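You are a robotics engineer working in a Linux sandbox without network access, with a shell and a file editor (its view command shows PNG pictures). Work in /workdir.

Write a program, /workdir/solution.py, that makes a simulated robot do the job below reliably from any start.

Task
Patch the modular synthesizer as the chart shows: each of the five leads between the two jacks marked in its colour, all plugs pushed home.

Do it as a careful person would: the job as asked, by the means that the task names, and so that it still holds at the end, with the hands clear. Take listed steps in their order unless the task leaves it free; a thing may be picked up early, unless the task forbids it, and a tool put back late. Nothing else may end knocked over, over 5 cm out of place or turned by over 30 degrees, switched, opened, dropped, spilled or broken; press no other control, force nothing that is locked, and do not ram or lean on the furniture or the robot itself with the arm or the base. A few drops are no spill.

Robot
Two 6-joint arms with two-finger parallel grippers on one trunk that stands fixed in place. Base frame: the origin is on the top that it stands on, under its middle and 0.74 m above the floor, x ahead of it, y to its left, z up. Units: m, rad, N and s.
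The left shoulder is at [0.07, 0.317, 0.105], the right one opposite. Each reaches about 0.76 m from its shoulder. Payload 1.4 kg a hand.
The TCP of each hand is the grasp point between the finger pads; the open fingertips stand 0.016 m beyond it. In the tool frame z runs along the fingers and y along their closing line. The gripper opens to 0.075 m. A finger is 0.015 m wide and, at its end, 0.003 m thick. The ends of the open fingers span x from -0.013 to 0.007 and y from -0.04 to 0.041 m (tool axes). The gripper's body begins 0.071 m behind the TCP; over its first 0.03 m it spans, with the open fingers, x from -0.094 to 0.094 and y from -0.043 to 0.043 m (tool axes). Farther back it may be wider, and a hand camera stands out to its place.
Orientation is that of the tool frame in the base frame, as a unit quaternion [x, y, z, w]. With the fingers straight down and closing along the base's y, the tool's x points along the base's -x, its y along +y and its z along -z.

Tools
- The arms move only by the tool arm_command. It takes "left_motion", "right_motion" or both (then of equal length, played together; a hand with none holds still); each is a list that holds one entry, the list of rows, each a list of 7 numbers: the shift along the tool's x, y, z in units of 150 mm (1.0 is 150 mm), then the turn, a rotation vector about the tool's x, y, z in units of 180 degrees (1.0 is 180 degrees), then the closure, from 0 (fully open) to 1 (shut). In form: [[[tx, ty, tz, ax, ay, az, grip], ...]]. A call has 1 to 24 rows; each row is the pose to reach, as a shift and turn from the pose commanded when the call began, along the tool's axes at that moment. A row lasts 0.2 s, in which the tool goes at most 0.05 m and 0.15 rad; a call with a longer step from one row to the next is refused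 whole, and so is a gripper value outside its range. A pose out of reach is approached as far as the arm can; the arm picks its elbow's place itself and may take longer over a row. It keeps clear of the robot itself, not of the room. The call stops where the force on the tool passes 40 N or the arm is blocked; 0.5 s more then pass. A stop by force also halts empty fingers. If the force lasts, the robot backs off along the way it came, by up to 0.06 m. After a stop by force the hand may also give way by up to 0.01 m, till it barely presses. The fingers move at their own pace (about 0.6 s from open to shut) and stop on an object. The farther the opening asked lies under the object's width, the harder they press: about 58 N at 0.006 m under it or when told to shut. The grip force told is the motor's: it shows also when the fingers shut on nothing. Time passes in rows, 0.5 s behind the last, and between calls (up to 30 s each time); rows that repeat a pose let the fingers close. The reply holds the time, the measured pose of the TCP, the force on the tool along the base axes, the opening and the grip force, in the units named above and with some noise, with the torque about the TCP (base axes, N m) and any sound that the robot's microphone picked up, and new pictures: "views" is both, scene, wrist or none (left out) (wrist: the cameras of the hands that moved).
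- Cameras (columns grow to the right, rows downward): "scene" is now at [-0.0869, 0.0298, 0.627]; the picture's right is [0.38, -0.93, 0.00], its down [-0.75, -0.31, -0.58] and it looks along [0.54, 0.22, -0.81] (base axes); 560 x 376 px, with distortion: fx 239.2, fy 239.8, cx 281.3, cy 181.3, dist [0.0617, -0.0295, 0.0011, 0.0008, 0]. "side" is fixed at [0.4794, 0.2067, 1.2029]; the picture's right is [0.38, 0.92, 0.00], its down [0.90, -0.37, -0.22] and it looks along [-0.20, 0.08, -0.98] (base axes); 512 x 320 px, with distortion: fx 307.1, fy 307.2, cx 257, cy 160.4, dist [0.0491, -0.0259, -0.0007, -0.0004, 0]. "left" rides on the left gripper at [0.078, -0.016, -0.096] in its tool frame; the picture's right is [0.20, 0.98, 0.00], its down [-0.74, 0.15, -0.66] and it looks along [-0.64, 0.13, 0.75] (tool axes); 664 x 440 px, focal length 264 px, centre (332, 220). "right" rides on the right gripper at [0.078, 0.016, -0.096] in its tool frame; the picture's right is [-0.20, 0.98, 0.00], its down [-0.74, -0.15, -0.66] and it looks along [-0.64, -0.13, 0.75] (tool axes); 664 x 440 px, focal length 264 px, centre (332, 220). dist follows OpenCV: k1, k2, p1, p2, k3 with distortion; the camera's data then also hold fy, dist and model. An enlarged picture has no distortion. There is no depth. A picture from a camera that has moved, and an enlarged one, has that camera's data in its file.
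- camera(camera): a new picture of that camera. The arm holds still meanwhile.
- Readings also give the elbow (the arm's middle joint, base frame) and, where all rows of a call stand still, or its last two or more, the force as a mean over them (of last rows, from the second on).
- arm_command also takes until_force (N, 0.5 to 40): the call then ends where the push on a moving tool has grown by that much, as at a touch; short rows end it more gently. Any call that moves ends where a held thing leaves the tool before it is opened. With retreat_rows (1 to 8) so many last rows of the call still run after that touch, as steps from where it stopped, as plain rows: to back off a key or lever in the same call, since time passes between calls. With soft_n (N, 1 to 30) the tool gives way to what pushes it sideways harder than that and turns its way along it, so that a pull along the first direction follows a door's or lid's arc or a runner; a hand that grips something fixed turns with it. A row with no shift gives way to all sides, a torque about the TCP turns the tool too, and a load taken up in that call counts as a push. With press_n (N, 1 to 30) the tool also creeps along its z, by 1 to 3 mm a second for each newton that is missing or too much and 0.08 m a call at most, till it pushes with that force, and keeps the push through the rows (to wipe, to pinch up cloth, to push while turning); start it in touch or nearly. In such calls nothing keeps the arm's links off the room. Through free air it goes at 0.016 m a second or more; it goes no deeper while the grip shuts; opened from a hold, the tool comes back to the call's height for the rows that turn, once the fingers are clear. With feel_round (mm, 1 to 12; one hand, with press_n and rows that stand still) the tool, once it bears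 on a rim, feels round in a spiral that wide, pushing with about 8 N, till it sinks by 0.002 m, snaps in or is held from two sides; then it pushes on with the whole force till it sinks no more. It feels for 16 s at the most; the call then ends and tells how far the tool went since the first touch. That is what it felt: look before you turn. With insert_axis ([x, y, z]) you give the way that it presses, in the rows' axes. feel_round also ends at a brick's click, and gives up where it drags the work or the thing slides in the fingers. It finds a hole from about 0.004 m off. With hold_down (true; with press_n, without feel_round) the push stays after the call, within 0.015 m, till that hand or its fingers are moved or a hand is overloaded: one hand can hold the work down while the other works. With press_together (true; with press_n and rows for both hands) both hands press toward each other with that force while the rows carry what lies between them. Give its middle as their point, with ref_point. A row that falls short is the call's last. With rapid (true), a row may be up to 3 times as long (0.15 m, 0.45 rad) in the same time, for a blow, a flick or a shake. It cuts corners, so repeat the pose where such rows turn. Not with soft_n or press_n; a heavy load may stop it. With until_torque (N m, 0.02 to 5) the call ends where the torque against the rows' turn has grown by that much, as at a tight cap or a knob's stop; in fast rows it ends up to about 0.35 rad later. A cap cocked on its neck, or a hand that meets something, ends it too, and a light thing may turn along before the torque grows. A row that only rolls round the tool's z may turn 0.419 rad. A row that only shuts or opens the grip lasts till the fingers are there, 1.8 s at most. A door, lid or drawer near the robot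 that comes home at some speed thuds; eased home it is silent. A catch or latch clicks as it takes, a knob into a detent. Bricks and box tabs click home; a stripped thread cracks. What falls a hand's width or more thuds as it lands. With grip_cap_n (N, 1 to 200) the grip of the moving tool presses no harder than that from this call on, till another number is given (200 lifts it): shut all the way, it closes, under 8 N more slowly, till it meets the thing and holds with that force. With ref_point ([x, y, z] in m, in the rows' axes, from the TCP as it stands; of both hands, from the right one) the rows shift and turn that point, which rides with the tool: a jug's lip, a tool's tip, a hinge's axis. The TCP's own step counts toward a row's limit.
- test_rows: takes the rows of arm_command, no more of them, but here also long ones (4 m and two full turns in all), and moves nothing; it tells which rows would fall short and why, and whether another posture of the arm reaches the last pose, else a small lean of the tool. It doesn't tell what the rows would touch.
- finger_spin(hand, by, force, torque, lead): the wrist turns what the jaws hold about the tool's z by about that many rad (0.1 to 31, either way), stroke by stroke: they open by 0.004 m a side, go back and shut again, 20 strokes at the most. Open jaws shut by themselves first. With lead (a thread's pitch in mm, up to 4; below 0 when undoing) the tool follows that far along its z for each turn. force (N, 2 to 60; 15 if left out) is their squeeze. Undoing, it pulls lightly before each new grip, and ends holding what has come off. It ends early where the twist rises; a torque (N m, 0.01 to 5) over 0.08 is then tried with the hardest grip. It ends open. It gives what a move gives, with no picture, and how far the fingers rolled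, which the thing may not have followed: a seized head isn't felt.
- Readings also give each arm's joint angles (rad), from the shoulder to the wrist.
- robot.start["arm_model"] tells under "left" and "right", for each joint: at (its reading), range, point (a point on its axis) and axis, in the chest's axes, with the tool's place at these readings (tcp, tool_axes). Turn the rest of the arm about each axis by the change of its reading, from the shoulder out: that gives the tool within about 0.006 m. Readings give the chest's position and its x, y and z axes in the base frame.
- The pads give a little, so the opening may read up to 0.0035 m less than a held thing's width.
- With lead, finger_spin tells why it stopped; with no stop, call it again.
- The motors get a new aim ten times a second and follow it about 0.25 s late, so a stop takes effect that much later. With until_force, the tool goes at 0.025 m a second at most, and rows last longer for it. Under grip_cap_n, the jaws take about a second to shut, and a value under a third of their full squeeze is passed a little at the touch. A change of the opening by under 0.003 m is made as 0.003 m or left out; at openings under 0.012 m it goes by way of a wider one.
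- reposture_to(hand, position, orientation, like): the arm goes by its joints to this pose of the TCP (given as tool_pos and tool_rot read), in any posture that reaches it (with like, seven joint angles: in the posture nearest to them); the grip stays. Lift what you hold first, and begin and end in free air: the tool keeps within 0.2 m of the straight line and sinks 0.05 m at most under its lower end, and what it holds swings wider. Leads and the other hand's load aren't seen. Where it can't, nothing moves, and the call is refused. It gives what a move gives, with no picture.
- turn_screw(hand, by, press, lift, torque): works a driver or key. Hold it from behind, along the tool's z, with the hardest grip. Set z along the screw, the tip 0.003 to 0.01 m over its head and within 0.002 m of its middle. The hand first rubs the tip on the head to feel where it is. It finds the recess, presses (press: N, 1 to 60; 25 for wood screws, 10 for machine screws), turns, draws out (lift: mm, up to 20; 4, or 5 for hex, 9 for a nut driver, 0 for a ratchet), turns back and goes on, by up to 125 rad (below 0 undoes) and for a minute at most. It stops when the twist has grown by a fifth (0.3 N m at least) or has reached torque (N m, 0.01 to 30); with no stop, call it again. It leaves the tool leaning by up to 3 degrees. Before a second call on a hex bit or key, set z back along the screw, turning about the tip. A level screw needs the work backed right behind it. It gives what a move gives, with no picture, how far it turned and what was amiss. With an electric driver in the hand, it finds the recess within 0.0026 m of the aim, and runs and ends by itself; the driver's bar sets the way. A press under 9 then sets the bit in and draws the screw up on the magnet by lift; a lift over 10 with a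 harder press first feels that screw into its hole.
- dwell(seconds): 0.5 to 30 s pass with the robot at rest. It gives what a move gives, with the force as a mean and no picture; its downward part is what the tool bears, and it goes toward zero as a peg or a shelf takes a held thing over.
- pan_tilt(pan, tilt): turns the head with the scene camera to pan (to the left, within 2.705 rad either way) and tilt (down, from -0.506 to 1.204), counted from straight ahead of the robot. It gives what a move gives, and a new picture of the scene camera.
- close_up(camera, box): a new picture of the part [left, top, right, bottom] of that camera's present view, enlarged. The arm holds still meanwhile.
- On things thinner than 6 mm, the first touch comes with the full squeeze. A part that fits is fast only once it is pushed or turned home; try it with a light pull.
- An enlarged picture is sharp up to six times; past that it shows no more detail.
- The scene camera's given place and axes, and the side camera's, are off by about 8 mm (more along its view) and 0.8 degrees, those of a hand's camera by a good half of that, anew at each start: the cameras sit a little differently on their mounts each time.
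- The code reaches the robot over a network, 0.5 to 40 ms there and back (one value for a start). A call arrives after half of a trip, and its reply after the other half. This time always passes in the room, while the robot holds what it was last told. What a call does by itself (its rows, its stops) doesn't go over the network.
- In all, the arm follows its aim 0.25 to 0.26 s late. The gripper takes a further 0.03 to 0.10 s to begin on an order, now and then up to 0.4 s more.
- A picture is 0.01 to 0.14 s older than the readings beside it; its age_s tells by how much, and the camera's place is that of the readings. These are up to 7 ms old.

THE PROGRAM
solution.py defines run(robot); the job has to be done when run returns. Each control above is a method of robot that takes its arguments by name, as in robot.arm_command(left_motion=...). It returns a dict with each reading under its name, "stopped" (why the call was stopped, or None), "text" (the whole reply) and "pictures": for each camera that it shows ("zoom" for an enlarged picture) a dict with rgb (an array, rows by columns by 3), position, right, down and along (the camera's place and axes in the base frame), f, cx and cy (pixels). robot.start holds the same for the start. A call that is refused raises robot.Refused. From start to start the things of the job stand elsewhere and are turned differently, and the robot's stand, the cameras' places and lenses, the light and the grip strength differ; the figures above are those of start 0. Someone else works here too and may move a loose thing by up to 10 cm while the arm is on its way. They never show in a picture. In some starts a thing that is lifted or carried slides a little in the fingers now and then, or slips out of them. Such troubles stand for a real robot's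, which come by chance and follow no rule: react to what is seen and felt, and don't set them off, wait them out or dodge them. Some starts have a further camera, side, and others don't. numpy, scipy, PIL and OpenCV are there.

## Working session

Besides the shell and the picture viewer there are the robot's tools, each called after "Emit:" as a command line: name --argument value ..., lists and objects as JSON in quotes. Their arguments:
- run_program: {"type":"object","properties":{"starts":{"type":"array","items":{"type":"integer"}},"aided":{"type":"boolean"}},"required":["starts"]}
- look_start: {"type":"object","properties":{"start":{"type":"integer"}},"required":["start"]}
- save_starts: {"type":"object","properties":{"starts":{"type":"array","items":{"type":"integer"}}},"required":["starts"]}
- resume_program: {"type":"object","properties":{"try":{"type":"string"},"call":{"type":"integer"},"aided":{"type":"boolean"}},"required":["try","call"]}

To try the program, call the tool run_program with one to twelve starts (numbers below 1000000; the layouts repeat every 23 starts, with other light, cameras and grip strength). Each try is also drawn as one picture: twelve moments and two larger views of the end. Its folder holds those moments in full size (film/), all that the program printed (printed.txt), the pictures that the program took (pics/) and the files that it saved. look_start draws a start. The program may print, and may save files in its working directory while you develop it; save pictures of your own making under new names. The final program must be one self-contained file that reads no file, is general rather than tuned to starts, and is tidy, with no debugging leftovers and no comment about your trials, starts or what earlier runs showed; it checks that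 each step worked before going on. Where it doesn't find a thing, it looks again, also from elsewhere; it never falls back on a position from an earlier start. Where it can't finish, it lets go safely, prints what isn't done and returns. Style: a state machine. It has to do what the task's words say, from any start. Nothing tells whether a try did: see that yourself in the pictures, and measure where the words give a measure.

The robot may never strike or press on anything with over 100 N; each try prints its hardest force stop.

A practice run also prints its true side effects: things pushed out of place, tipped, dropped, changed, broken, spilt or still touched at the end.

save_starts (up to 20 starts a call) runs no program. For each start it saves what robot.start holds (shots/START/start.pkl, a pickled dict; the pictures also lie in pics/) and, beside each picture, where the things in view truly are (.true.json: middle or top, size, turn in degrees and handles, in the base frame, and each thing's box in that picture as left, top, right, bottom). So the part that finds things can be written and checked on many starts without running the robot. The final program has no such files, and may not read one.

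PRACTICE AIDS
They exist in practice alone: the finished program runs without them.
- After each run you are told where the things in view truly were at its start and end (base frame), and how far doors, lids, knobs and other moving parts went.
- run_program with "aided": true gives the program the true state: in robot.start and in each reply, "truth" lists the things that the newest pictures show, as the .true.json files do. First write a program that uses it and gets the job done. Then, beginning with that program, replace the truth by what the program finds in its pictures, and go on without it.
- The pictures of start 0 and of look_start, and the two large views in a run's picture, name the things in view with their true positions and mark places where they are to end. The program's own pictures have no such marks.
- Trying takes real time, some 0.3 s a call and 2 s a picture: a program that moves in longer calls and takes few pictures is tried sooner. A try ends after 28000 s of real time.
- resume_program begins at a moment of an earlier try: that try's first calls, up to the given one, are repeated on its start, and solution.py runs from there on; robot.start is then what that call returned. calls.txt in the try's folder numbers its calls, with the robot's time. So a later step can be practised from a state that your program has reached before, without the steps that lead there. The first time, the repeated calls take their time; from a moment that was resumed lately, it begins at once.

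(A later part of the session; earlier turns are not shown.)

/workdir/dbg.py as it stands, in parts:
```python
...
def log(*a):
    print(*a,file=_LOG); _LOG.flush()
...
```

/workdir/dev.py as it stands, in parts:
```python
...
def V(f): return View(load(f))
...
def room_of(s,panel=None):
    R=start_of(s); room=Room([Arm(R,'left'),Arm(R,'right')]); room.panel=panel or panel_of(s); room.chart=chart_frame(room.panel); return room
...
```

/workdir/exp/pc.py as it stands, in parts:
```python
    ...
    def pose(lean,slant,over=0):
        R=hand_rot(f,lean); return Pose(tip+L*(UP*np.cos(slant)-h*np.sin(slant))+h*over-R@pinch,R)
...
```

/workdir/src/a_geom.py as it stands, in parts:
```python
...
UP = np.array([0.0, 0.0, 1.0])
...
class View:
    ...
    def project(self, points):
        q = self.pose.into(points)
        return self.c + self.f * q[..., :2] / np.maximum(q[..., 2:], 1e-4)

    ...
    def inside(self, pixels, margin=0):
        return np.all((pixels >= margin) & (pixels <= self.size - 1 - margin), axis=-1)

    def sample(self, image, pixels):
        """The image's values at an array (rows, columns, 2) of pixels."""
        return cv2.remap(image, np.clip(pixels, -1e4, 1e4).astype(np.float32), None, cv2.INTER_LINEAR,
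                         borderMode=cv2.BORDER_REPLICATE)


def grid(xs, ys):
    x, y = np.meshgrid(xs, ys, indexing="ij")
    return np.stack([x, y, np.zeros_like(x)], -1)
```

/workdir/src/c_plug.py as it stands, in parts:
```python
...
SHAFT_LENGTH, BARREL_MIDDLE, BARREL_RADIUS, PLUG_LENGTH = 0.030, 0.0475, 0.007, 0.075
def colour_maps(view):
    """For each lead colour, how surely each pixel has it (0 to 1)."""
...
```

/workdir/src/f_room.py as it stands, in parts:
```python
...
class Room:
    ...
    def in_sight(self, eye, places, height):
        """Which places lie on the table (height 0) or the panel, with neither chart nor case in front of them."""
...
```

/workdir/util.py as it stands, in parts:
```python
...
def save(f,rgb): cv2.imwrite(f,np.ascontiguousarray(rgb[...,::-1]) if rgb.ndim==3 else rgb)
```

```bash
cd /workdir && cat dbg.py build.sh res.sh lg.sh tl.sh dev.py t4.py; ls exp; cat exp/full.py
```

```text
np.set_printoptions(precision=4,suppress=True,linewidth=220)
_LOG=open('log.txt','w')
def log(*a):
    print(*a,file=_LOG); _LOG.flush()
def things(r,name): return [t for t in r.get('truth',[]) if t['name']==name]
def extra(a): return [l for l in a.reply['text'].split('\n') if not l.startswith(('left_','right_','chest','head ','time')) and 'joints allow' not in l]
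def say(a,tag=''):
    log('   ',a.side[0],tag,'t%.1f'%a.reply['time'],'p',a.pose.p.round(3),'z',a.pose.R[:,2].round(2),'f%d'%np.degrees(bearing(a.pose.R[:,0])),'err',np.round((a.pose.p-a.aim.p)*1e3,1),'F',a.force,'o',a.opening,a.reply[a.side+'_grip_force'],*extra(a))
def true_panel(c,yaw):
    R=exp_rot(UP*np.radians(yaw+90)); return Pose(np.array([c[0],c[1],PANEL_Z])+R@[-0.028,0,0],R)
def ps(p): return None if p is None else '%s %s ax%s dir%d pitch%d s%.2f'%(p.colour,p.middle.round(4),p.axis.round(2),np.degrees(bearing(p.axis)),np.degrees(pitch_in_hand(p)),p.score)
_N=[0]; _LIMIT=[2000]
class Spy:
    def __init__(s,r): s.r=r; s.start=r.start; s.Refused=r.Refused; s.time=0
    def __getattr__(s,n):
        def f(**k):
            if _N[0]>_LIMIT[0]: raise SystemError('call budget')
            rep=getattr(s.r,n)(**k); _N[0]+=1; s.time=rep.get('time',s.time)
            for c,p in (rep.get('pictures') or {}).items():
                log('      pic call',_N[0],n,k.get('camera',''),*[(t['name'][0],t['centre'],t['tilt']) for t in rep.get('truth',[]) if 'plug' in t['name'] and t['name'].startswith(str(_JOB[0].colour if _JOB else ''))])
            return rep
        return f
_JOB=[]
def _wrap(owner,name,show):
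    f=owner[name] if isinstance(owner,dict) else getattr(owner,name)
    def g(*a,**k):
        r=f(*a,**k); show(r,*a,**k); return r
    g.__name__=name
    if isinstance(owner,dict): owner[name]=g
    else: setattr(owner,name,g)
_wrap(Arm,'follow',lambda r,a,*x,**k: say(a,'' if r else 'FAILED'))
_wrap(Room,'loose_plugs',lambda r,*a,**k: log('      loose',[ps(p) for p in r]))
_wrap(Room,'route',lambda r,*a,**k: log('      route',r[0] and len(r[0]),'gap %.3f'%r[1],'top %.2f'%max(p.p[2] for p in r[0] or [a[2]])))
_wrap(globals(),'held_plug',lambda r,*a,**k: log('      held',ps(r),'tip',r.tip))
_wrap(globals(),'fit_panel',lambda r,*a,**k: log('      panel',r[0].p,np.degrees(log_rot(r[0].R)).round(1),len(r[1])))
_wrap(globals(),'best_drop',lambda r,*a,**k: log('      drop',ps(r[0])))
_wrap(Job,'choose_grip',lambda r,j,*a,**k: log('      grip',r and (j.arm.side,j.direct,ps(j.plug),j.grip.R[:,2].round(2),int(np.degrees(bearing(j.grip.R[:,0]))))))
_wrap(Job,'align',lambda r,j: log('      miss',(j.miss*1e3).round(1)))
import pickle,io,base64,zlib,types
class _P(pickle.Pickler):
    def persistent_id(s,o):
        if isinstance(o,Spy): return 'robot'
        if isinstance(o,type) and globals().get(o.__name__) is o and o.__name__ in _OWN: return o.__name__
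        if isinstance(o,np.ndarray) and o.size>50000: return 'big'
_OWN=('Job','Arm','Head','Room','Pose','View','Plug','Kinematics')
def snapshot(job,name):
    b=io.BytesIO(); _P(b).dump((job,name,_N[0])); open('state_%d_%s.pkl'%(_N[0],name),'wb').write(b.getvalue())
def restore(robot,blob):
    spy=Spy(robot); spy.time=robot.start.get('time',0)
    class U(pickle.Unpickler):
        def persistent_load(s,i): return spy if i=='robot' else None if i=='big' else globals()[i]
    job,name,_N[0]=U(io.BytesIO(zlib.decompress(base64.b64decode(blob)))).load(); _JOB[:]=[job]
    return job,getattr(job,name)
def drive(job,state,until=None,hook=None,calls=1500):
    _JOB[:]=[job]; _LIMIT[0]=_N[0]+calls
    while state:
        snapshot(job,state.__name__)
        log('==',state.__name__,job.colour,'call',_N[0],'t%.0f'%job.robot.time)
        name=state.__name__
        try: state=state()
        except Hitch as e:
            log('HITCH',e); print('HITCH',name,job.colour,e)
            if not hasattr(job,'recover'): return
            state=job.recover
        if hook: hook(job,name)
        if until and until(job,name): break
    print('seated',len(job.room.seated),'t',job.robot.time)
def peek(job,name):
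    if name=='let_go':
        job.head.look(job.room.panel.out([0.03,0,0.04]),0.24)
def jac(kin,q):
    p=kin.tool(q); J=np.zeros((6,6))
    for i in range(6):
        d=kin.tool(q+1e-5*np.eye(6)[i]); J[:,i]=np.r_[d.p-p.p,log_rot(d.R@p.R.T)]/1e-5
    return J
def jlog(a):
    q=np.array(a.reply[a.side+'_joint angles'])[[0,1,3,4,5,6]]; qm=a.kin.joints(a.pose); qc=a.kin.joints(a.aim)
    tau=jac(a.kin,qm).T@np.r_[a.force,a.reply[a.side+'_moment']]
    log('      J dq',((qc-qm)*1e3).round(1),'tau',tau.round(2),'M',a.reply[a.side+'_moment'],'qerr',((q-qm)*1e3).round(0))
#!/bin/bash
# build.sh [exp]  -> solution.py
cd /workdir
if [ -n "$1" ]; then cat src/*.py dbg.py exp/$1.py > solution.py; else cat src/*.py > solution.py; fi
python3 -m py_compile solution.py
#!/bin/bash
# res.sh RUN CALL EXP : build solution.py that resumes from a snapshot (variable BLOB)
cd /workdir
cat src/*.py dbg.py > solution.py
python3 -c "
import glob,zlib,base64
f=sorted(glob.glob('runs/$1/state_$2_*.pkl'),key=lambda f:__import__('os').path.getmtime(f))[-1]; import sys; print(f,file=sys.stderr)
print('BLOB=%r'%base64.b64encode(zlib.compress(open(f,'rb').read())))" >> solution.py
cat exp/$3.py >> solution.py
python3 -m py_compile solution.py
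#!/bin/bash
# lg.sh [run] : compact log
d=${1:-$(ls -dt runs/* | head -1)}; [ -d "$d" ] || d=runs/$d
sed -E 's/  +/ /g; s/\[ /[/g; s/ \]/]/g; s/([ \[-])0\./\1./g' $d/log.txt | cut -c1-${W:-190}
#!/bin/bash
# latest run dir
ls -d runs/* | tail -1
import glob,json,time,pickle,sys
for _f in sorted(glob.glob('/workdir/src/*.py')): exec(compile(open(_f).read(),_f,'exec'))
from util import load,save
from mont import mont
def V(f): return View(load(f))
def true_panel(c,yaw):
    R=exp_rot(UP*np.radians(yaw+90)); return Pose(np.array([c[0],c[1],PANEL_Z])+R@[-0.028,0,0],R)
def draw(v,plugs,im=None):
    im=v.rgb.copy() if im is None else im
    for p in plugs:
        fr=p.frame(v.pose.p)
        for o in (BARREL,SHAFT,BOOT):
            h=silhouette(v,fr,o,10)[3]
            cv2.polylines(im,[np.round(h*8).astype(np.int32)],True,(0,255,255),1,cv2.LINE_AA,3)
        u=v.project(p.middle); cv2.putText(im,'%.2f'%p.score,(int(u[0])+12,int(u[1])),0,0.4,(255,255,255),1)
    return im
def truth(s):
    T={}
    for f in sorted(glob.glob('/workdir/shots/%d/pics/*.true.json'%s)):
        d=json.load(open(f))
        for t in (d if isinstance(d,list) else d.get('things',d)): T[(t['name'],tuple(t['centre']))]=t
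    return list(T.values())
def start_of(s):
    class R: start=pickle.load(open('/workdir/shots/%d/start.pkl'%s,'rb'))
    return R
def panel_of(s):
    t=[t for k in range(s%23,40,23) for t in truth(k) if 'synth' in t['name']]; return true_panel(t[0]['centre'],t[0]['yaw']) if t else None
def ps(p): return None if p is None else '%s %s tilt%d dir%d pitch%.1f s%.2f'%(p.colour,p.middle.round(4),np.degrees(np.arccos(-p.axis[2])),np.degrees(bearing(p.axis)),np.degrees(pitch_in_hand(p)),p.score)
def room_of(s,panel=None):
    R=start_of(s); room=Room([Arm(R,'left'),Arm(R,'right')]); room.panel=panel or panel_of(s); room.chart=chart_frame(room.panel); return room
np.set_printoptions(precision=4,suppress=True,linewidth=200)
from dev import *
ims=[]
for s,f,c,h in [(0,'013_start0/pics/786_zoom',[0.25,0.05],0.25),(0,'013_start0/pics/790_zoom',[0.24,0.09],0.09),(2,'013_start2/pics/007_zoom',[0.3,-0.08],0.3),(2,'013_start2/pics/014_zoom',[0.25,-0.18],0.09),(2,'013_start2/pics/016_zoom',[0.25,-0.18],0.04),(2,'013_start2/pics/086_zoom',[0.25,-0.05],0.3),(2,'013_start2/pics/088_zoom',[0.29,-0.03],0.09),(2,'013_start2/pics/091_zoom',[0.29,-0.03],0.04),(2,'013_start2/pics/109_zoom',[0.29,-0.03],0.09)]:
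    room=room_of(s); v=V('runs/'+f); t=time.time()
    if s==0 or '086' in f: room.seated={(2,1):'yellow'}
    P=room.loose_plugs(v,'yellow',c,h); print(f[-8:],'%.1fs'%(time.time()-t),*[ps(p) for p in P],sep=' | ')
print('held')
for f in ['015_start2/pics/066_zoom','015_start2/pics/069_zoom','015_start2/pics/072_zoom','013_start2/pics/064_zoom']+[f[5:-4] for f in sorted(glob.glob('runs/017_start2/pics/*zoom.png'))]:
    v=V('runs/'+f); v.pose=room.arms[0].mount; p=held_plug(v,'yellow'); print(f,ps(p),p.tip)
e1.py
e2.py
e3.py
e4.py
e5.py
e6.py
e7.py
first.py
full.py
pa.py
pb.py
pc.py
tr.py
def run(robot):
    job=Job(Spy(robot)); drive(job,job.survey,hook=peek)
```

View /workdir/start0/pics/000_scene.png

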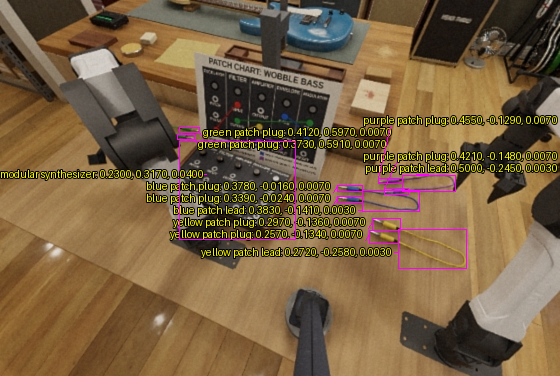

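```bash
cd /workdir && cat exp/pa.py exp/pb.py exp/pc.py exp/tr.py; ls runs; python3 t4.py
```

```text
def run(robot):
    job,_=restore(robot,BLOB); a=job.left; panel=job.panel; down=-panel.R[:,2]
    def depth(): return -panel.into(a.pose.out(job.held.tip))[2]
    def see():
        v=a.look(); p,seen=fit_panel(v,panel,0.05); pl=job.held.moved(p.inverse()*a.pose)
        log('      tip',((pl.tip-jack_place(job.jack))*1e3).round(1),'tilt',np.degrees(pl.axis[:2]).round(1))
    a.shift(down*(0.012-depth()),step=0.003); jlog(a)
    a.shift(down*0.006,step=0.003); jlog(a)
    a.shift(down*0.006,step=0.003); jlog(a); see()
    a.shift(-down*max((a.aim.p-a.pose.p)@down-0.001,0)); jlog(a); see()
    job.measure_held()
    a.set_jaws(0.022); jlog(a); see()
    job.measure_held()
    a.set_jaws(0.0,hold=2); jlog(a)
    job.held=job.measure_held(); see()
    for k in range(7):
        a.shift(down*0.006,step=0.003); jlog(a)
        if 'snap' in a.reply['text'] or (a.aim.p-a.pose.p)@down>0.03: break
    see()
def run(robot):
    job,_=restore(robot,BLOB); a=job.left; room=job.room
    held=job.held=job.measure_held()
    pinch = held.middle + (PINCH - held.middle) @ held.axis * held.axis
    L,pitch=np.linalg.norm(held.tip-pinch),pitch_in_hand(held)
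    tip=np.array([0.23,-0.08,0.0]); f=np.radians(170); h=heading(f)
    def pose(lean,slant,dz=0):
        R=hand_rot(f,lean); return Pose(tip+L*(UP*np.cos(slant)-h*np.sin(slant))+UP*dz-R@pinch,R)
    l0=np.radians(-60); s0=pitch+l0
    log('L',L,'slant',np.degrees(s0),[round(room.clearance(a,pose(l,s),0.014),3) for l,s in ((l0,s0),(l0,0),(-0.6,0),(-0.2,0))])
    job.travel(a,pose(l0,s0,0.03),held)
    a.go(pose(l0,s0,0.012)); dz=0.012
    for _ in range(8):
        dz-=0.004; a.go(pose(l0,s0,dz))
        if a.pose.p[2]-a.aim.p[2]>0.004: break
    a.look()
    a.set_jaws(0.0,grip_cap_n=4)
    a.follow([pose(l0,s,dz) for s in np.linspace(s0,0,6)],step=0.005,turn=0.06)
    job.measure_held()
    a.follow([pose(l,0,dz) for l in np.linspace(l0,-0.2,8)],step=0.005,turn=0.06)
    job.measure_held()
    a.set_jaws(0.0,hold=1,grip_cap_n=200)
    a.shift(UP*0.03)
    job.measure_held()
def run(robot):
    job,_=restore(robot,BLOB); a=job.left; room=job.room
    held=job.held=job.measure_held()
    pinch = held.middle + (PINCH - held.middle) @ held.axis * held.axis
    L,pitch=np.linalg.norm(held.tip-pinch),pitch_in_hand(held)
    tip=room.panel.out([0.06,-CASE_Y-0.002,-0.036]); h=room.panel.R[:,1]; f=bearing(h)
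    def pose(lean,slant,over=0):
        R=hand_rot(f,lean); return Pose(tip+L*(UP*np.cos(slant)-h*np.sin(slant))+h*over-R@pinch,R)
    l0=np.radians(-15); s0=pitch+l0
    log('L',L,'slant',np.degrees(s0),[round(room.clearance(a,pose(l,s),0.014),3) for l,s in ((l0,s0),(l0,0),(-0.1,0))])
    job.travel(a,pose(l0,s0,-0.025),held)
    a.set_jaws(0.0,grip_cap_n=2)
    a.go(pose(l0,s0,0.012),step=0.008)
    for s in (60,35,15,5):
        a.follow([pose(l0,np.radians(s),0.012)],step=0.005,turn=0.06)
        job.measure_held()
    a.follow([pose(l0,np.radians(s),0.022)],step=0.005,turn=0.06)
    job.measure_held()
    a.set_jaws(0.0,hold=1,grip_cap_n=200)
    a.shift(-h*0.04)
    job.measure_held()
def run(robot):
    import re
    job=Job(Spy(robot)); a=job.left
    job.travel(a,Pose([0.25,0.3,0.25],hand_rot(np.pi,-0.4)))
    def test(poses):
        steps=[a.aim.inverse()*p for p in poses]
        m=[[*map(float,s.p/0.15),*map(float,log_rot(s.R)/np.pi),0.82] for s in steps]
        return job.robot.test_rows(left_motion=[m])
    rng=np.random.default_rng(1); out=[]
    while len(out)<500:
        r=rng.uniform(0.075,0.16); d=rng.uniform(-1.2,1.2); f=d+np.pi+rng.uniform(-2.05,2.05); lean=rng.uniform(-0.7,0.6)
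        R=exp_rot(heading(f)*rng.normal(0,0.03))@hand_rot(f,lean)
        p=Pose(a.kin.base+r*heading(d)+UP*rng.uniform(0.04,0.12),R)
        way=unit(heading(d)*rng.uniform(0.3,1.5)+UP*rng.uniform(0,1))
        ps=[Pose(p.p+way*s,R) for s in np.arange(0.088,-0.001,-0.004)]
        if min(a.kin.slack(q) for q in ps)<0.02: continue
        rep=test(ps); m=re.search(r'row (\d+): ([^;]*); short by ([\d.]+) m',rep['text'])
        if m and int(m.group(1))==1: continue
        if m:
            k=int(m.group(1))-1; out.append((ps[k].p+way*float(m.group(3)),R,0,m.group(2)))
        else: out.append((p.p,R,1,''))
    pickle.dump(out,open('tr.pkl','wb')); log(len(out),sum(o[2] for o in out),set(o[3] for o in out))
003_start0
004_start0
005_start2
006_start2
007_start2
008_start2
009_start2
010_start2
011_start2
012_start0
012_start1
012_start10
012_start12
012_start18
012_start3
012_start5
012_start8
013_start0
013_start2
014_start2
015_start2
016_start2
017_start2
018_start0
019_start0
786_zoom | 0.8s | yellow [0.2473 0.1005 0.0081] tilt85 dir-123 pitch-98.0 s0.62
790_zoom | 0.3s | yellow [0.2257 0.0953 0.0281] tilt55 dir-114 pitch-148.3 s0.88
007_zoom | 0.9s | yellow [ 0.2798 -0.201   0.0085] tilt96 dir59 pitch78.1 s0.57 | yellow [ 0.2469 -0.179   0.0077] tilt92 dir58 pitch84.8 s0.52
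014_zoom | 0.5s | yellow [ 0.2818 -0.2238 -0.01  ] tilt79 dir53 pitch107.0 s0.82 | yellow [ 0.25   -0.1824  0.0096] tilt86 dir54 pitch95.3 s0.79
016_zoom | 0.5s | yellow [ 0.2511 -0.1817  0.011 ] tilt87 dir54 pitch95.0 s0.96 | yellow [ 0.2857 -0.2179 -0.0052] tilt87 dir-120 pitch-95.1 s0.67
086_zoom | 1.4s | yellow [ 0.2904 -0.035   0.0094] tilt79 dir-52 pitch106.5 s0.70
088_zoom | 0.0s
091_zoom | 0.2s | yellow [ 0.2873 -0.0271  0.0163] tilt78 dir-51 pitch108.2 s0.92
109_zoom | 0.0s
held
015_start2/pics/066_zoom yellow [-0.0044  0.0025  0.0128] tilt158 dir1 pitch21.7 s0.78 [0.0132 0.0028 0.0569]
015_start2/pics/069_zoom yellow [-0.0067  0.0028  0.0146] tilt157 dir1 pitch22.8 s0.92 [0.0117 0.0032 0.0584]
015_start2/pics/072_zoom yellow [-0.0047  0.0027  0.012 ] tilt159 dir1 pitch20.3 s0.77 [0.0118 0.0031 0.0566]
013_start2/pics/064_zoom yellow [-0.0036  0.0026  0.0138] tilt155 dir1 pitch24.1 s0.81 [0.0158 0.003  0.0571]
017_start2/pics/026_zoom yellow [-0.003   0.0029  0.0134] tilt83 dir0 pitch97.0 s0.92 [0.0441 0.0032 0.0076]
017_start2/pics/032_zoom yellow [-0.0033  0.0029  0.0133] tilt90 dir0 pitch89.4 s0.69 [0.0442 0.0031 0.0138]
017_start2/pics/035_zoom yellow [-0.0049  0.003   0.0142] tilt113 dir0 pitch66.5 s0.77 [0.0386 0.003  0.0331]
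017_start2/pics/037_zoom yellow [-0.0067  0.003   0.0146] tilt145 dir0 pitch34.6 s0.80 [0.0203 0.0032 0.0537]
017_start2/pics/039_zoom yellow [-0.0047  0.0021  0.0105] tilt160 dir2 pitch19.5 s0.75 [0.0112 0.0028 0.0552]
017_start2/pics/041_zoom yellow [-0.0056  0.0021  0.0077] tilt172 dir14 pitch6.8 s0.65 [0.     0.0036 0.0548]
017_start2/pics/045_zoom yellow [-0.0058  0.0022  0.0109] tilt164 dir1 pitch15.6 s0.73 [0.0069 0.0026 0.0566]
```

```bash
cd /workdir && cat mont.py util.py | head -70; python3 mont.py v/a.png 2 0.8 runs/013_start2/pics/088_zoom.png runs/013_start2/pics/109_zoom.png runs/013_start2/pics/014_zoom.png runs/013_start0/pics/790_zoom.png
```

```text
import sys, cv2, numpy as np
def mont(ims, cols, scale=1.0):
    h=max(i.shape[0] for i in ims); w=max(i.shape[1] for i in ims)
    rows=(len(ims)+cols-1)//cols
    M=np.zeros((rows*h,cols*w,3),np.uint8)
    for k,i in enumerate(ims):
        r,c=divmod(k,cols); M[r*h:r*h+i.shape[0],c*w:c*w+i.shape[1]]=i
    if scale!=1: M=cv2.resize(M,None,fx=scale,fy=scale,interpolation=cv2.INTER_AREA if scale<1 else cv2.INTER_CUBIC)
    return M
if __name__=='__main__':
    out,cols,scale=sys.argv[1],int(sys.argv[2]),float(sys.argv[3])
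    ims=[]
    for f in sys.argv[4:]:
        i=cv2.imread(f)
        cv2.putText(i,f.replace('/pics','').replace('.png','')[-26:],(3,14),0,0.5,(0,255,255),1)
        ims.append(i)
    cv2.imwrite(out,mont(ims,cols,scale))
import json,cv2,numpy as np
np.set_printoptions(precision=4,suppress=True,linewidth=170)
def load(f):
    f=f.replace('.png','')
    p=json.load(open(f+'.json'))
    p={k:(np.array(v,float) if isinstance(v,list) else v) for k,v in p.items()}
    p['rgb']=cv2.imread(f+'.png')[:,:,::-1].copy(); return p
def ray(p,u,v):
    d=p['along']+p['right']*(u-p['cx'])/p['f']+p['down']*(v-p['cy'])/p['f']; return d/np.linalg.norm(d)
def onz(p,u,v,z):
    d=ray(p,u,v); return p['position']+d*(z-p['position'][2])/d[2]
def tri(*obs):
    A=np.zeros((3,3));b=np.zeros(3)
    for p,u,v in obs:
        d=ray(p,u,v); M=np.eye(3)-np.outer(d,d); A+=M; b+=M@p['position']
    return np.linalg.solve(A,b)
def rect(p,o,ex,ey,w,h,res):
    X,Y=np.meshgrid(np.arange(w)*res,np.arange(h)*res)
    P=o+X[...,None]*ex+Y[...,None]*ey-p['position']; z=P@p['along']
    return cv2.remap(p['rgb'],(p['cx']+p['f']*(P@p['right'])/z).astype('f4'),(p['cy']+p['f']*(P@p['down'])/z).astype('f4'),cv2.INTER_CUBIC)
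def save(f,rgb): cv2.imwrite(f,np.ascontiguousarray(rgb[...,::-1]) if rgb.ndim==3 else rgb)
```

View /workdir/v/a.png

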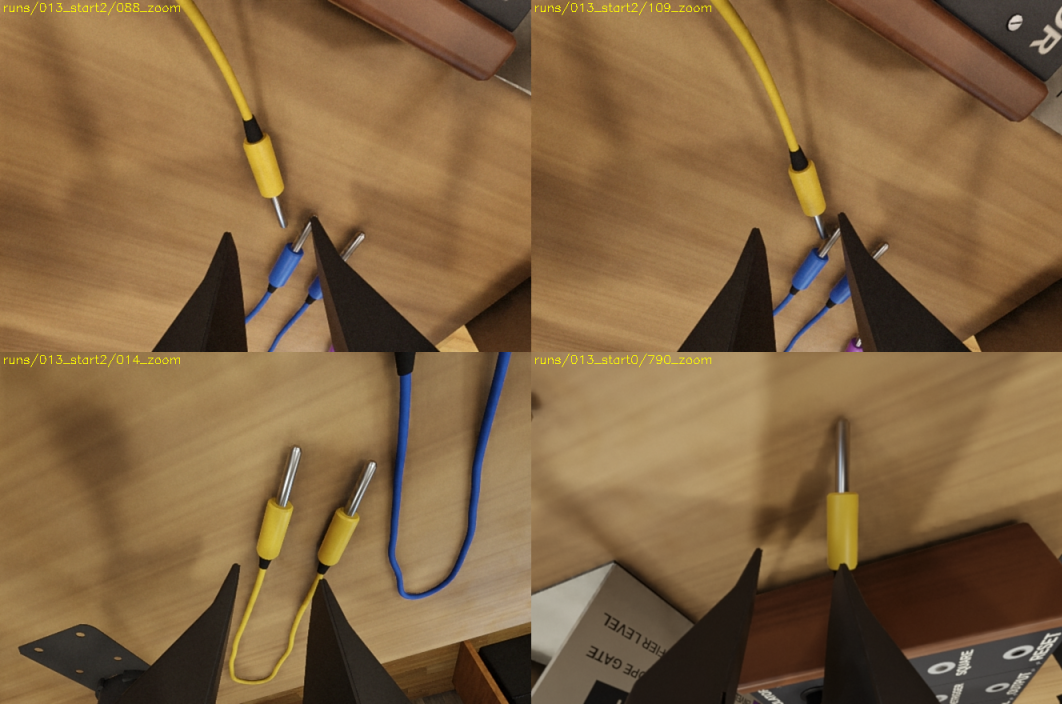

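```bash
cd /workdir && cat > t5.py <<'E'
from dev import *
room=room_of(2); v=V('runs/013_start2/pics/088_zoom')
print(v.pose.p, room.panel.p)
m=colour_maps(v)['yellow']
step=0.001; centre=[0.29,-0.03]; half=0.09
xs, ys = (np.arange(c - half, c + half, step) for c in centre[:2])
places = grid(xs, ys) + UP * (0 + BARREL_RADIUS)
pixels = v.project(places)
ins=room.in_sight(v.pose.p,places,0)
mem=v.sample(m,pixels)
print(ins.mean(), v.inside(pixels).mean(), mem.max())
save('v/a.png',np.hstack([cv2.resize((m*255).astype('u1'),(540,360)),cv2.resize((mem*255).astype('u1'),(360,360)),cv2.resize((ins*255).astype('u1'),(360,360))]))
E
python3 t5.py
```

```text
[0.261  0.0403 0.1805] [0.211  0.2045 0.066 ]
0.8277777777777777 0.9130448127685696 0.99960965
```

View /workdir/v/a.png

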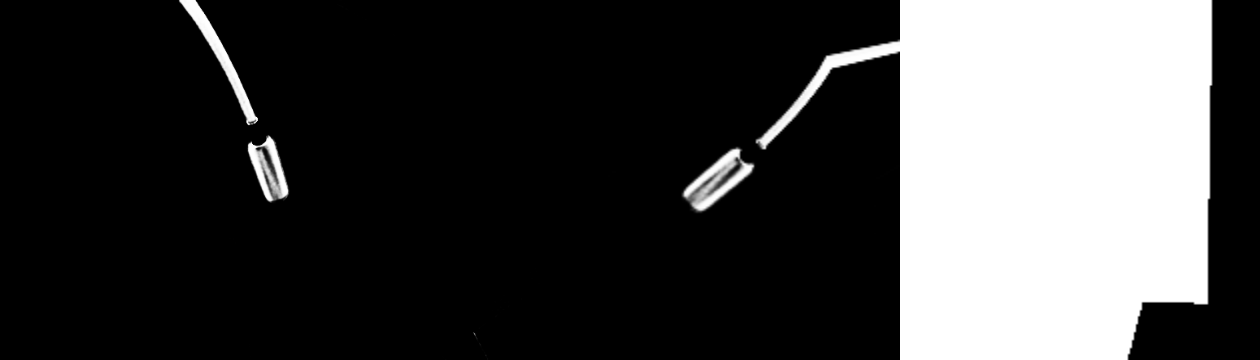

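```bash
cd /workdir && cat > t5.py <<'E'
from dev import *
for f,box in [('013_start2/pics/088_zoom',(318,200,335,225)),('013_start2/pics/109_zoom',(338,222,352,250)),('013_start0/pics/790_zoom',(380,190,398,250))]:
    v=V('runs/'+f)
    log_=np.log(cv2.GaussianBlur(v.rgb.astype(np.float32), (0, 0), 0.7) + 7.0)
    a,b=log_[...,0]-log_[...,1],log_[...,2]-log_[...,1]
    x0,y0,x1,y1=box
    print(f,'plug b',np.percentile(b[y0:y1,x0:x1],[5,25,50,75,95,100]),'a',np.percentile(a[y0:y1,x0:x1],[5,50,95]),'G',np.percentile(v.rgb[y0:y1,x0:x1,1],[5,50,95]))
    w=(slice(20,250),slice(20,200))
    print('   wood b',np.percentile(b[w],[0.1,1,25,50,75,99]),'a',np.percentile(a[w],[1,50,99]),'G',np.percentile(v.rgb[w][...,1],[1,50,99]))
# wood chroma over saved starts
for s in range(0,40,2):
    out=[]
    for cam in ('left','right','scene'):
        v=V('shots/%d/pics/000_%s'%(s,cam))
        log_=np.log(cv2.GaussianBlur(v.rgb.astype(np.float32), (0, 0), 0.7) + 7.0)
        a,b=log_[...,0]-log_[...,1],log_[...,2]-log_[...,1]
        pl=grid(np.arange(0,0.5,0.004),np.arange(-0.35,0.9,0.004)); px=v.project(pl); ok=v.inside(px)
        A,B=v.sample(a,px)[ok],v.sample(b,px)[ok]; w=np.hypot(A-.25,B+.48)<0.3
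        out.append('%s %.2f %.2f [%.2f]'%(cam[0],np.median(A[w]),np.median(B[w]),np.percentile(B[w],1)))
    print(s,*out,sep=' | ')
E
python3 t5.py
```

```text
013_start2/pics/088_zoom plug b [-1.1807 -1.0082 -0.9254 -0.8677 -0.7984 -0.7204] a [0.1522 0.1657 0.2216] G [153. 184. 193.]
   wood b [-0.5339 -0.5205 -0.4844 -0.4603 -0.4354 -0.4057] a [0.2254 0.293  0.354 ] G [ 80. 112. 142.]
013_start2/pics/109_zoom plug b [-1.0281 -0.9266 -0.8966 -0.8647 -0.8273 -0.7926] a [0.1552 0.1627 0.1867] G [164. 177. 181.]
   wood b [-0.533  -0.5195 -0.4829 -0.4617 -0.4375 -0.4059] a [0.2257 0.2975 0.3573] G [ 75. 105. 135.]
013_start0/pics/790_zoom plug b [-1.1247 -1.0319 -0.982  -0.8663 -0.6903 -0.5885] a [0.1305 0.1522 0.1788] G [138. 152. 165.]
   wood b [-0.4586 -0.4285 -0.3614 -0.3428 -0.3306 -0.3125] a [0.1513 0.1809 0.2734] G [ 91. 140. 156.]
0 | l 0.20 -0.40 [-0.53] | r 0.19 -0.37 [-0.53] | s 0.23 -0.40 [-0.61]
2 | l 0.20 -0.40 [-0.51] | r 0.25 -0.41 [-0.53] | s 0.26 -0.43 [-0.64]
4 | l 0.18 -0.37 [-0.56] | r 0.15 -0.31 [-0.52] | s 0.23 -0.37 [-0.59]
6 | l 0.23 -0.40 [-0.60] | r 0.18 -0.38 [-0.48] | s 0.21 -0.40 [-0.62]
8 | l 0.22 -0.37 [-0.56] | r 0.19 -0.35 [-0.60] | s 0.19 -0.36 [-0.58]
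10 | l 0.18 -0.39 [-0.61] | r 0.19 -0.36 [-0.52] | s 0.20 -0.38 [-0.58]
12 | l 0.19 -0.43 [-0.57] | r 0.21 -0.41 [-0.56] | s 0.22 -0.46 [-0.68]
14 | l 0.25 -0.43 [-0.56] | r 0.22 -0.40 [-0.50] | s 0.21 -0.42 [-0.63]
16 | l 0.19 -0.39 [-0.54] | r 0.16 -0.32 [-0.50] | s 0.19 -0.36 [-0.60]
18 | l 0.25 -0.44 [-0.60] | r 0.17 -0.39 [-0.55] | s 0.21 -0.44 [-0.65]
20 | l 0.27 -0.43 [-0.61] | r 0.23 -0.39 [-0.57] | s 0.20 -0.39 [-0.61]
22 | l 0.24 -0.45 [-0.57] | r 0.24 -0.43 [-0.51] | s 0.27 -0.46 [-0.65]
24 | l 0.22 -0.39 [-0.53] | r 0.22 -0.39 [-0.53] | s 0.19 -0.37 [-0.59]
26 | l 0.22 -0.38 [-0.48] | r 0.20 -0.32 [-0.46] | s 0.20 -0.36 [-0.59]
28 | l 0.21 -0.38 [-0.54] | r 0.26 -0.36 [-0.54] | s 0.22 -0.38 [-0.60]
30 | l 0.19 -0.39 [-0.55] | r 0.21 -0.37 [-0.58] | s 0.18 -0.38 [-0.60]
32 | l 0.19 -0.40 [-0.59] | r 0.18 -0.36 [-0.57] | s 0.20 -0.39 [-0.64]
34 | l 0.21 -0.37 [-0.52] | r 0.21 -0.35 [-0.53] | s 0.32 -0.42 [-0.65]
36 | l 0.16 -0.32 [-0.59] | r 0.11 -0.29 [-0.43] | s 0.16 -0.36 [-0.60]
38 | l 0.31 -0.44 [-0.61] | r 0.25 -0.41 [-0.63] | s 0.21 -0.41 [-0.63]
```

```bash
cd /workdir && cat runs/*/log.txt | grep -oE "\] o [0-9.]+ [0-9.]+ .+" | cut -d' ' -f5- | sed -E 's/[0-9]+\.[0-9]+/N/g; s/[0-9]+/N/g' | sort | uniq -c | sort -rn | cut -c1-420 | head -20; grep -h -B1 -A3 "out of reach" runs/013_start2/log.txt | sed -E 's/  +/ /g' | cut -c1-330 | head -16
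```

```text
    685 left hand out of reach, approached as far as the arm can: row N (row N: the arm would meet the robot's body; short by N m and N rad) stops so far: N, the hardest at N N
     11 stops so far: N, the hardest at N N
      1 stops so far: N, the hardest at N N stopped in row N (left hand): the force on the tool passed its limit at N N (the readings are from after the stop); the commanded pose is now the measured one
      1 stopped in row N (left hand): the held thing left the tool; the commanded pose is now the measured one
      1 left hand out of reach, approached as far as the arm can: row N (row N: the arm would meet the robot's body; short by N m and N rad) heard: snap stops so far: N, the hardest at N N
      1 heard: snap
```

```bash
cd /workdir && W=200 ./lg.sh 015_start2 | head -70
```

```text
 l t71.4 p [.212 .212 .114] z [.1 -.4 -.91] f108 err [1.5 -1.3 1.5] F [.6 -.3 3.9] o .0126 53.1
 J dq [1.5 -.2 4.5 4. 5.1 -2.6] tau [. -.57 -1.24 -.27 -.13 -.01] M [-.02, .03, -.01] qerr [-. 1. -. -1. . .]
 l t72.5 p [.211 .212 .114] z [.11 -.4 -.91] f108 err [1. -1.4 7.2] F [-.4 1.8 6.] o .0126 52.9
 J dq [-1.6 11.7 20.1 -11.4 2.7 -6.3] tau [-.21 -.9 -1.47 .06 .05 -.01] M [-.03, .04, -.03] qerr [-2. . -1. 1. -2. -4.]
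 l t73.7 p [.211 .212 .112] z [.12 -.41 -.91] f108 err [.8 -1.2 11.3] F [-1. 1. 10.4] o .0126 53.1
 J dq [-.2 15.8 33.8 -25.2 3.4 -8.5] tau [-.03 -1.6 -2.72 -.07 -.18 .01] M [.0, .0, -.03] qerr [. 1. 1. 1. . -2.]
 pic call 51 camera left ('y', [.214, .203, .092], 3) ('y', [.294, -.037, .008], 84)
 panel [.2148 .2046 .0655] [-1.3 .5 -3.1] 9
 tip [2.3 -3.1 -11.1] tilt [1. -.9]
 l t74.6 p [.211 .212 .113] z [.11 -.4 -.91] f108 err [.6 -1.5 1.5] F [-.3 .5 -1.8] o .0126 53.4
 J dq [-1.7 11.8 -2.3 8. 4.3 -4.5] tau [-.04 .06 .41 -.04 . -.05] M [-.17, -.16, -.01] qerr [. 1. -. -1. 1. 1.]
 pic call 53 camera left ('y', [.214, .203, .092], 3) ('y', [.294, -.037, .008], 84)
 panel [.2145 .2046 .066] [-1.3 .5 -3.1] 9
 tip [2. -3. -11.2] tilt [.7 -.7]
 pic call 54 close_up left ('y', [.214, .203, .092], 3) ('y', [.294, -.037, .008], 84)
 held yellow [-.0051 .0025 .0138] ax[.39 .01 .92] dir2 pitch22 s0.75 tip [.0134 .0032 .0575]
 l t75.7 p [.211 .213 .112] z [.1 -.4 -.91] f108 err [.8 -.7 .3] F [.9 .3 -.4] o .0226 .1
 J dq [-1.7 1. .1 5.1 -.8 -5.8] tau [-.11 .09 -.02 -.14 .13 -.05] M [.02, .02, -.01] qerr [. 2. -1. . . -.]
 pic call 56 camera left ('y', [.213, .204, .093], 1) ('y', [.294, -.037, .008], 84)
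 panel [.2149 .2049 .066] [-1.4 .6 -3.] 9
 tip [1.3 -2. -12.5] tilt [.2 -.2]
 pic call 57 close_up left ('y', [.213, .204, .093], 1) ('y', [.294, -.037, .008], 84)
 held yellow [-.0065 .0026 .0142] ax[.38 .02 .92] dir2 pitch22 s0.86 tip [.0117 .0035 .0581]
 l t77.4 p [.211 .213 .112] z [.1 -.39 -.91] f108 err [.8 -.7 .5] F [1. -.1 .5] o .0126 53.4
 J dq [-3.7 1.6 .7 5. -3.2 -7.7] tau [-.08 -.07 -.35 -.25 .02 -.02] M [-.02, .01, .01] qerr [-2. 1. -. -. -1. -2.]
 pic call 59 close_up left ('y', [.214, .204, .093], 1) ('y', [.294, -.037, .008], 84)
 held yellow [-.0057 .0028 .0135] ax[.37 .01 .93] dir1 pitch21 s0.74 tip [.0119 .0033 .0576]
 pic call 60 camera left ('y', [.214, .204, .093], 1) ('y', [.294, -.037, .008], 84)
 panel [.2148 .2049 .066] [-1.4 .6 -2.9] 9
 tip [2.1 -3.1 -11.9] tilt [.4 -1.1]
 l t78.9 p [.211 .213 .11] z [.11 -.4 -.91] f108 err [.7 -.2 5.2] F [-.2 1.1 5.] o .0126 52.6
 J dq [.4 9.3 14.6 -9.9 -.6 -5.1] tau [-.17 -.72 -1.25 .02 .05 .03] M [.03, .04, .02] qerr [1. . -1. -1. 1. -.]
 l t80.0 p [.21 .213 .105] z [.11 -.4 -.91] f108 err [.3 -.1 5.8] F [-.2 -.3 6.2] o .0126 53.1
 J dq [-1.4 12.2 15.6 -12.4 -3.1 -8.5] tau [.07 -.93 -1.75 -.19 -.2 .01] M [.01, .01, -.01] qerr [-1. . . -1. -1. -5.]
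 l t81.2 p [.21 .213 .103] z [.11 -.4 -.91] f108 err [.3 .1 10.1] F [-2. 1.4 10.9] o .0126 52.8
 J dq [.9 16.6 30. -27.9 -1.7 -6.9] tau [-.02 -1.64 -2.59 .19 -.17 .05] M [.02, .0, -.02] qerr [-. . -1. -1. -1. -2.]
 l t82.3 p [.21 .213 .101] z [.12 -.4 -.91] f109 err [-.1 -.2 13.4] F [-1.1 2.1 13.3] o .0126 52.7
 J dq [-.8 22.6 39.5 -37.9 -2. -14.1] tau [-.22 -1.89 -3.31 .06 -.07 .07] M [.04, .11, .0] qerr [-1. 1. 1. 1. -1. -3.]
 l t83.4 p [.21 .213 .092] z [.12 -.4 -.91] f109 err [-.5 .2 10.5] F [-2.9 1.5 10.3] o .0126 53.3 heard: snap
 J dq [.9 27. 26. -29.4 -1.1 -11.2] tau [.07 -1.44 -2.13 .48 -.22 .1] M [.03, .07, -.04] qerr [. -1. 1. 1. -. -1.]
 pic call 66 camera left ('y', [.213, .205, .075], 0) ('y', [.294, -.037, .008], 84)
 panel [.2147 .205 .0641] [-1.1 1. -3.1] 9
 tip [1.9 -3.2 -29.8] tilt [1.7 -1.8]
```

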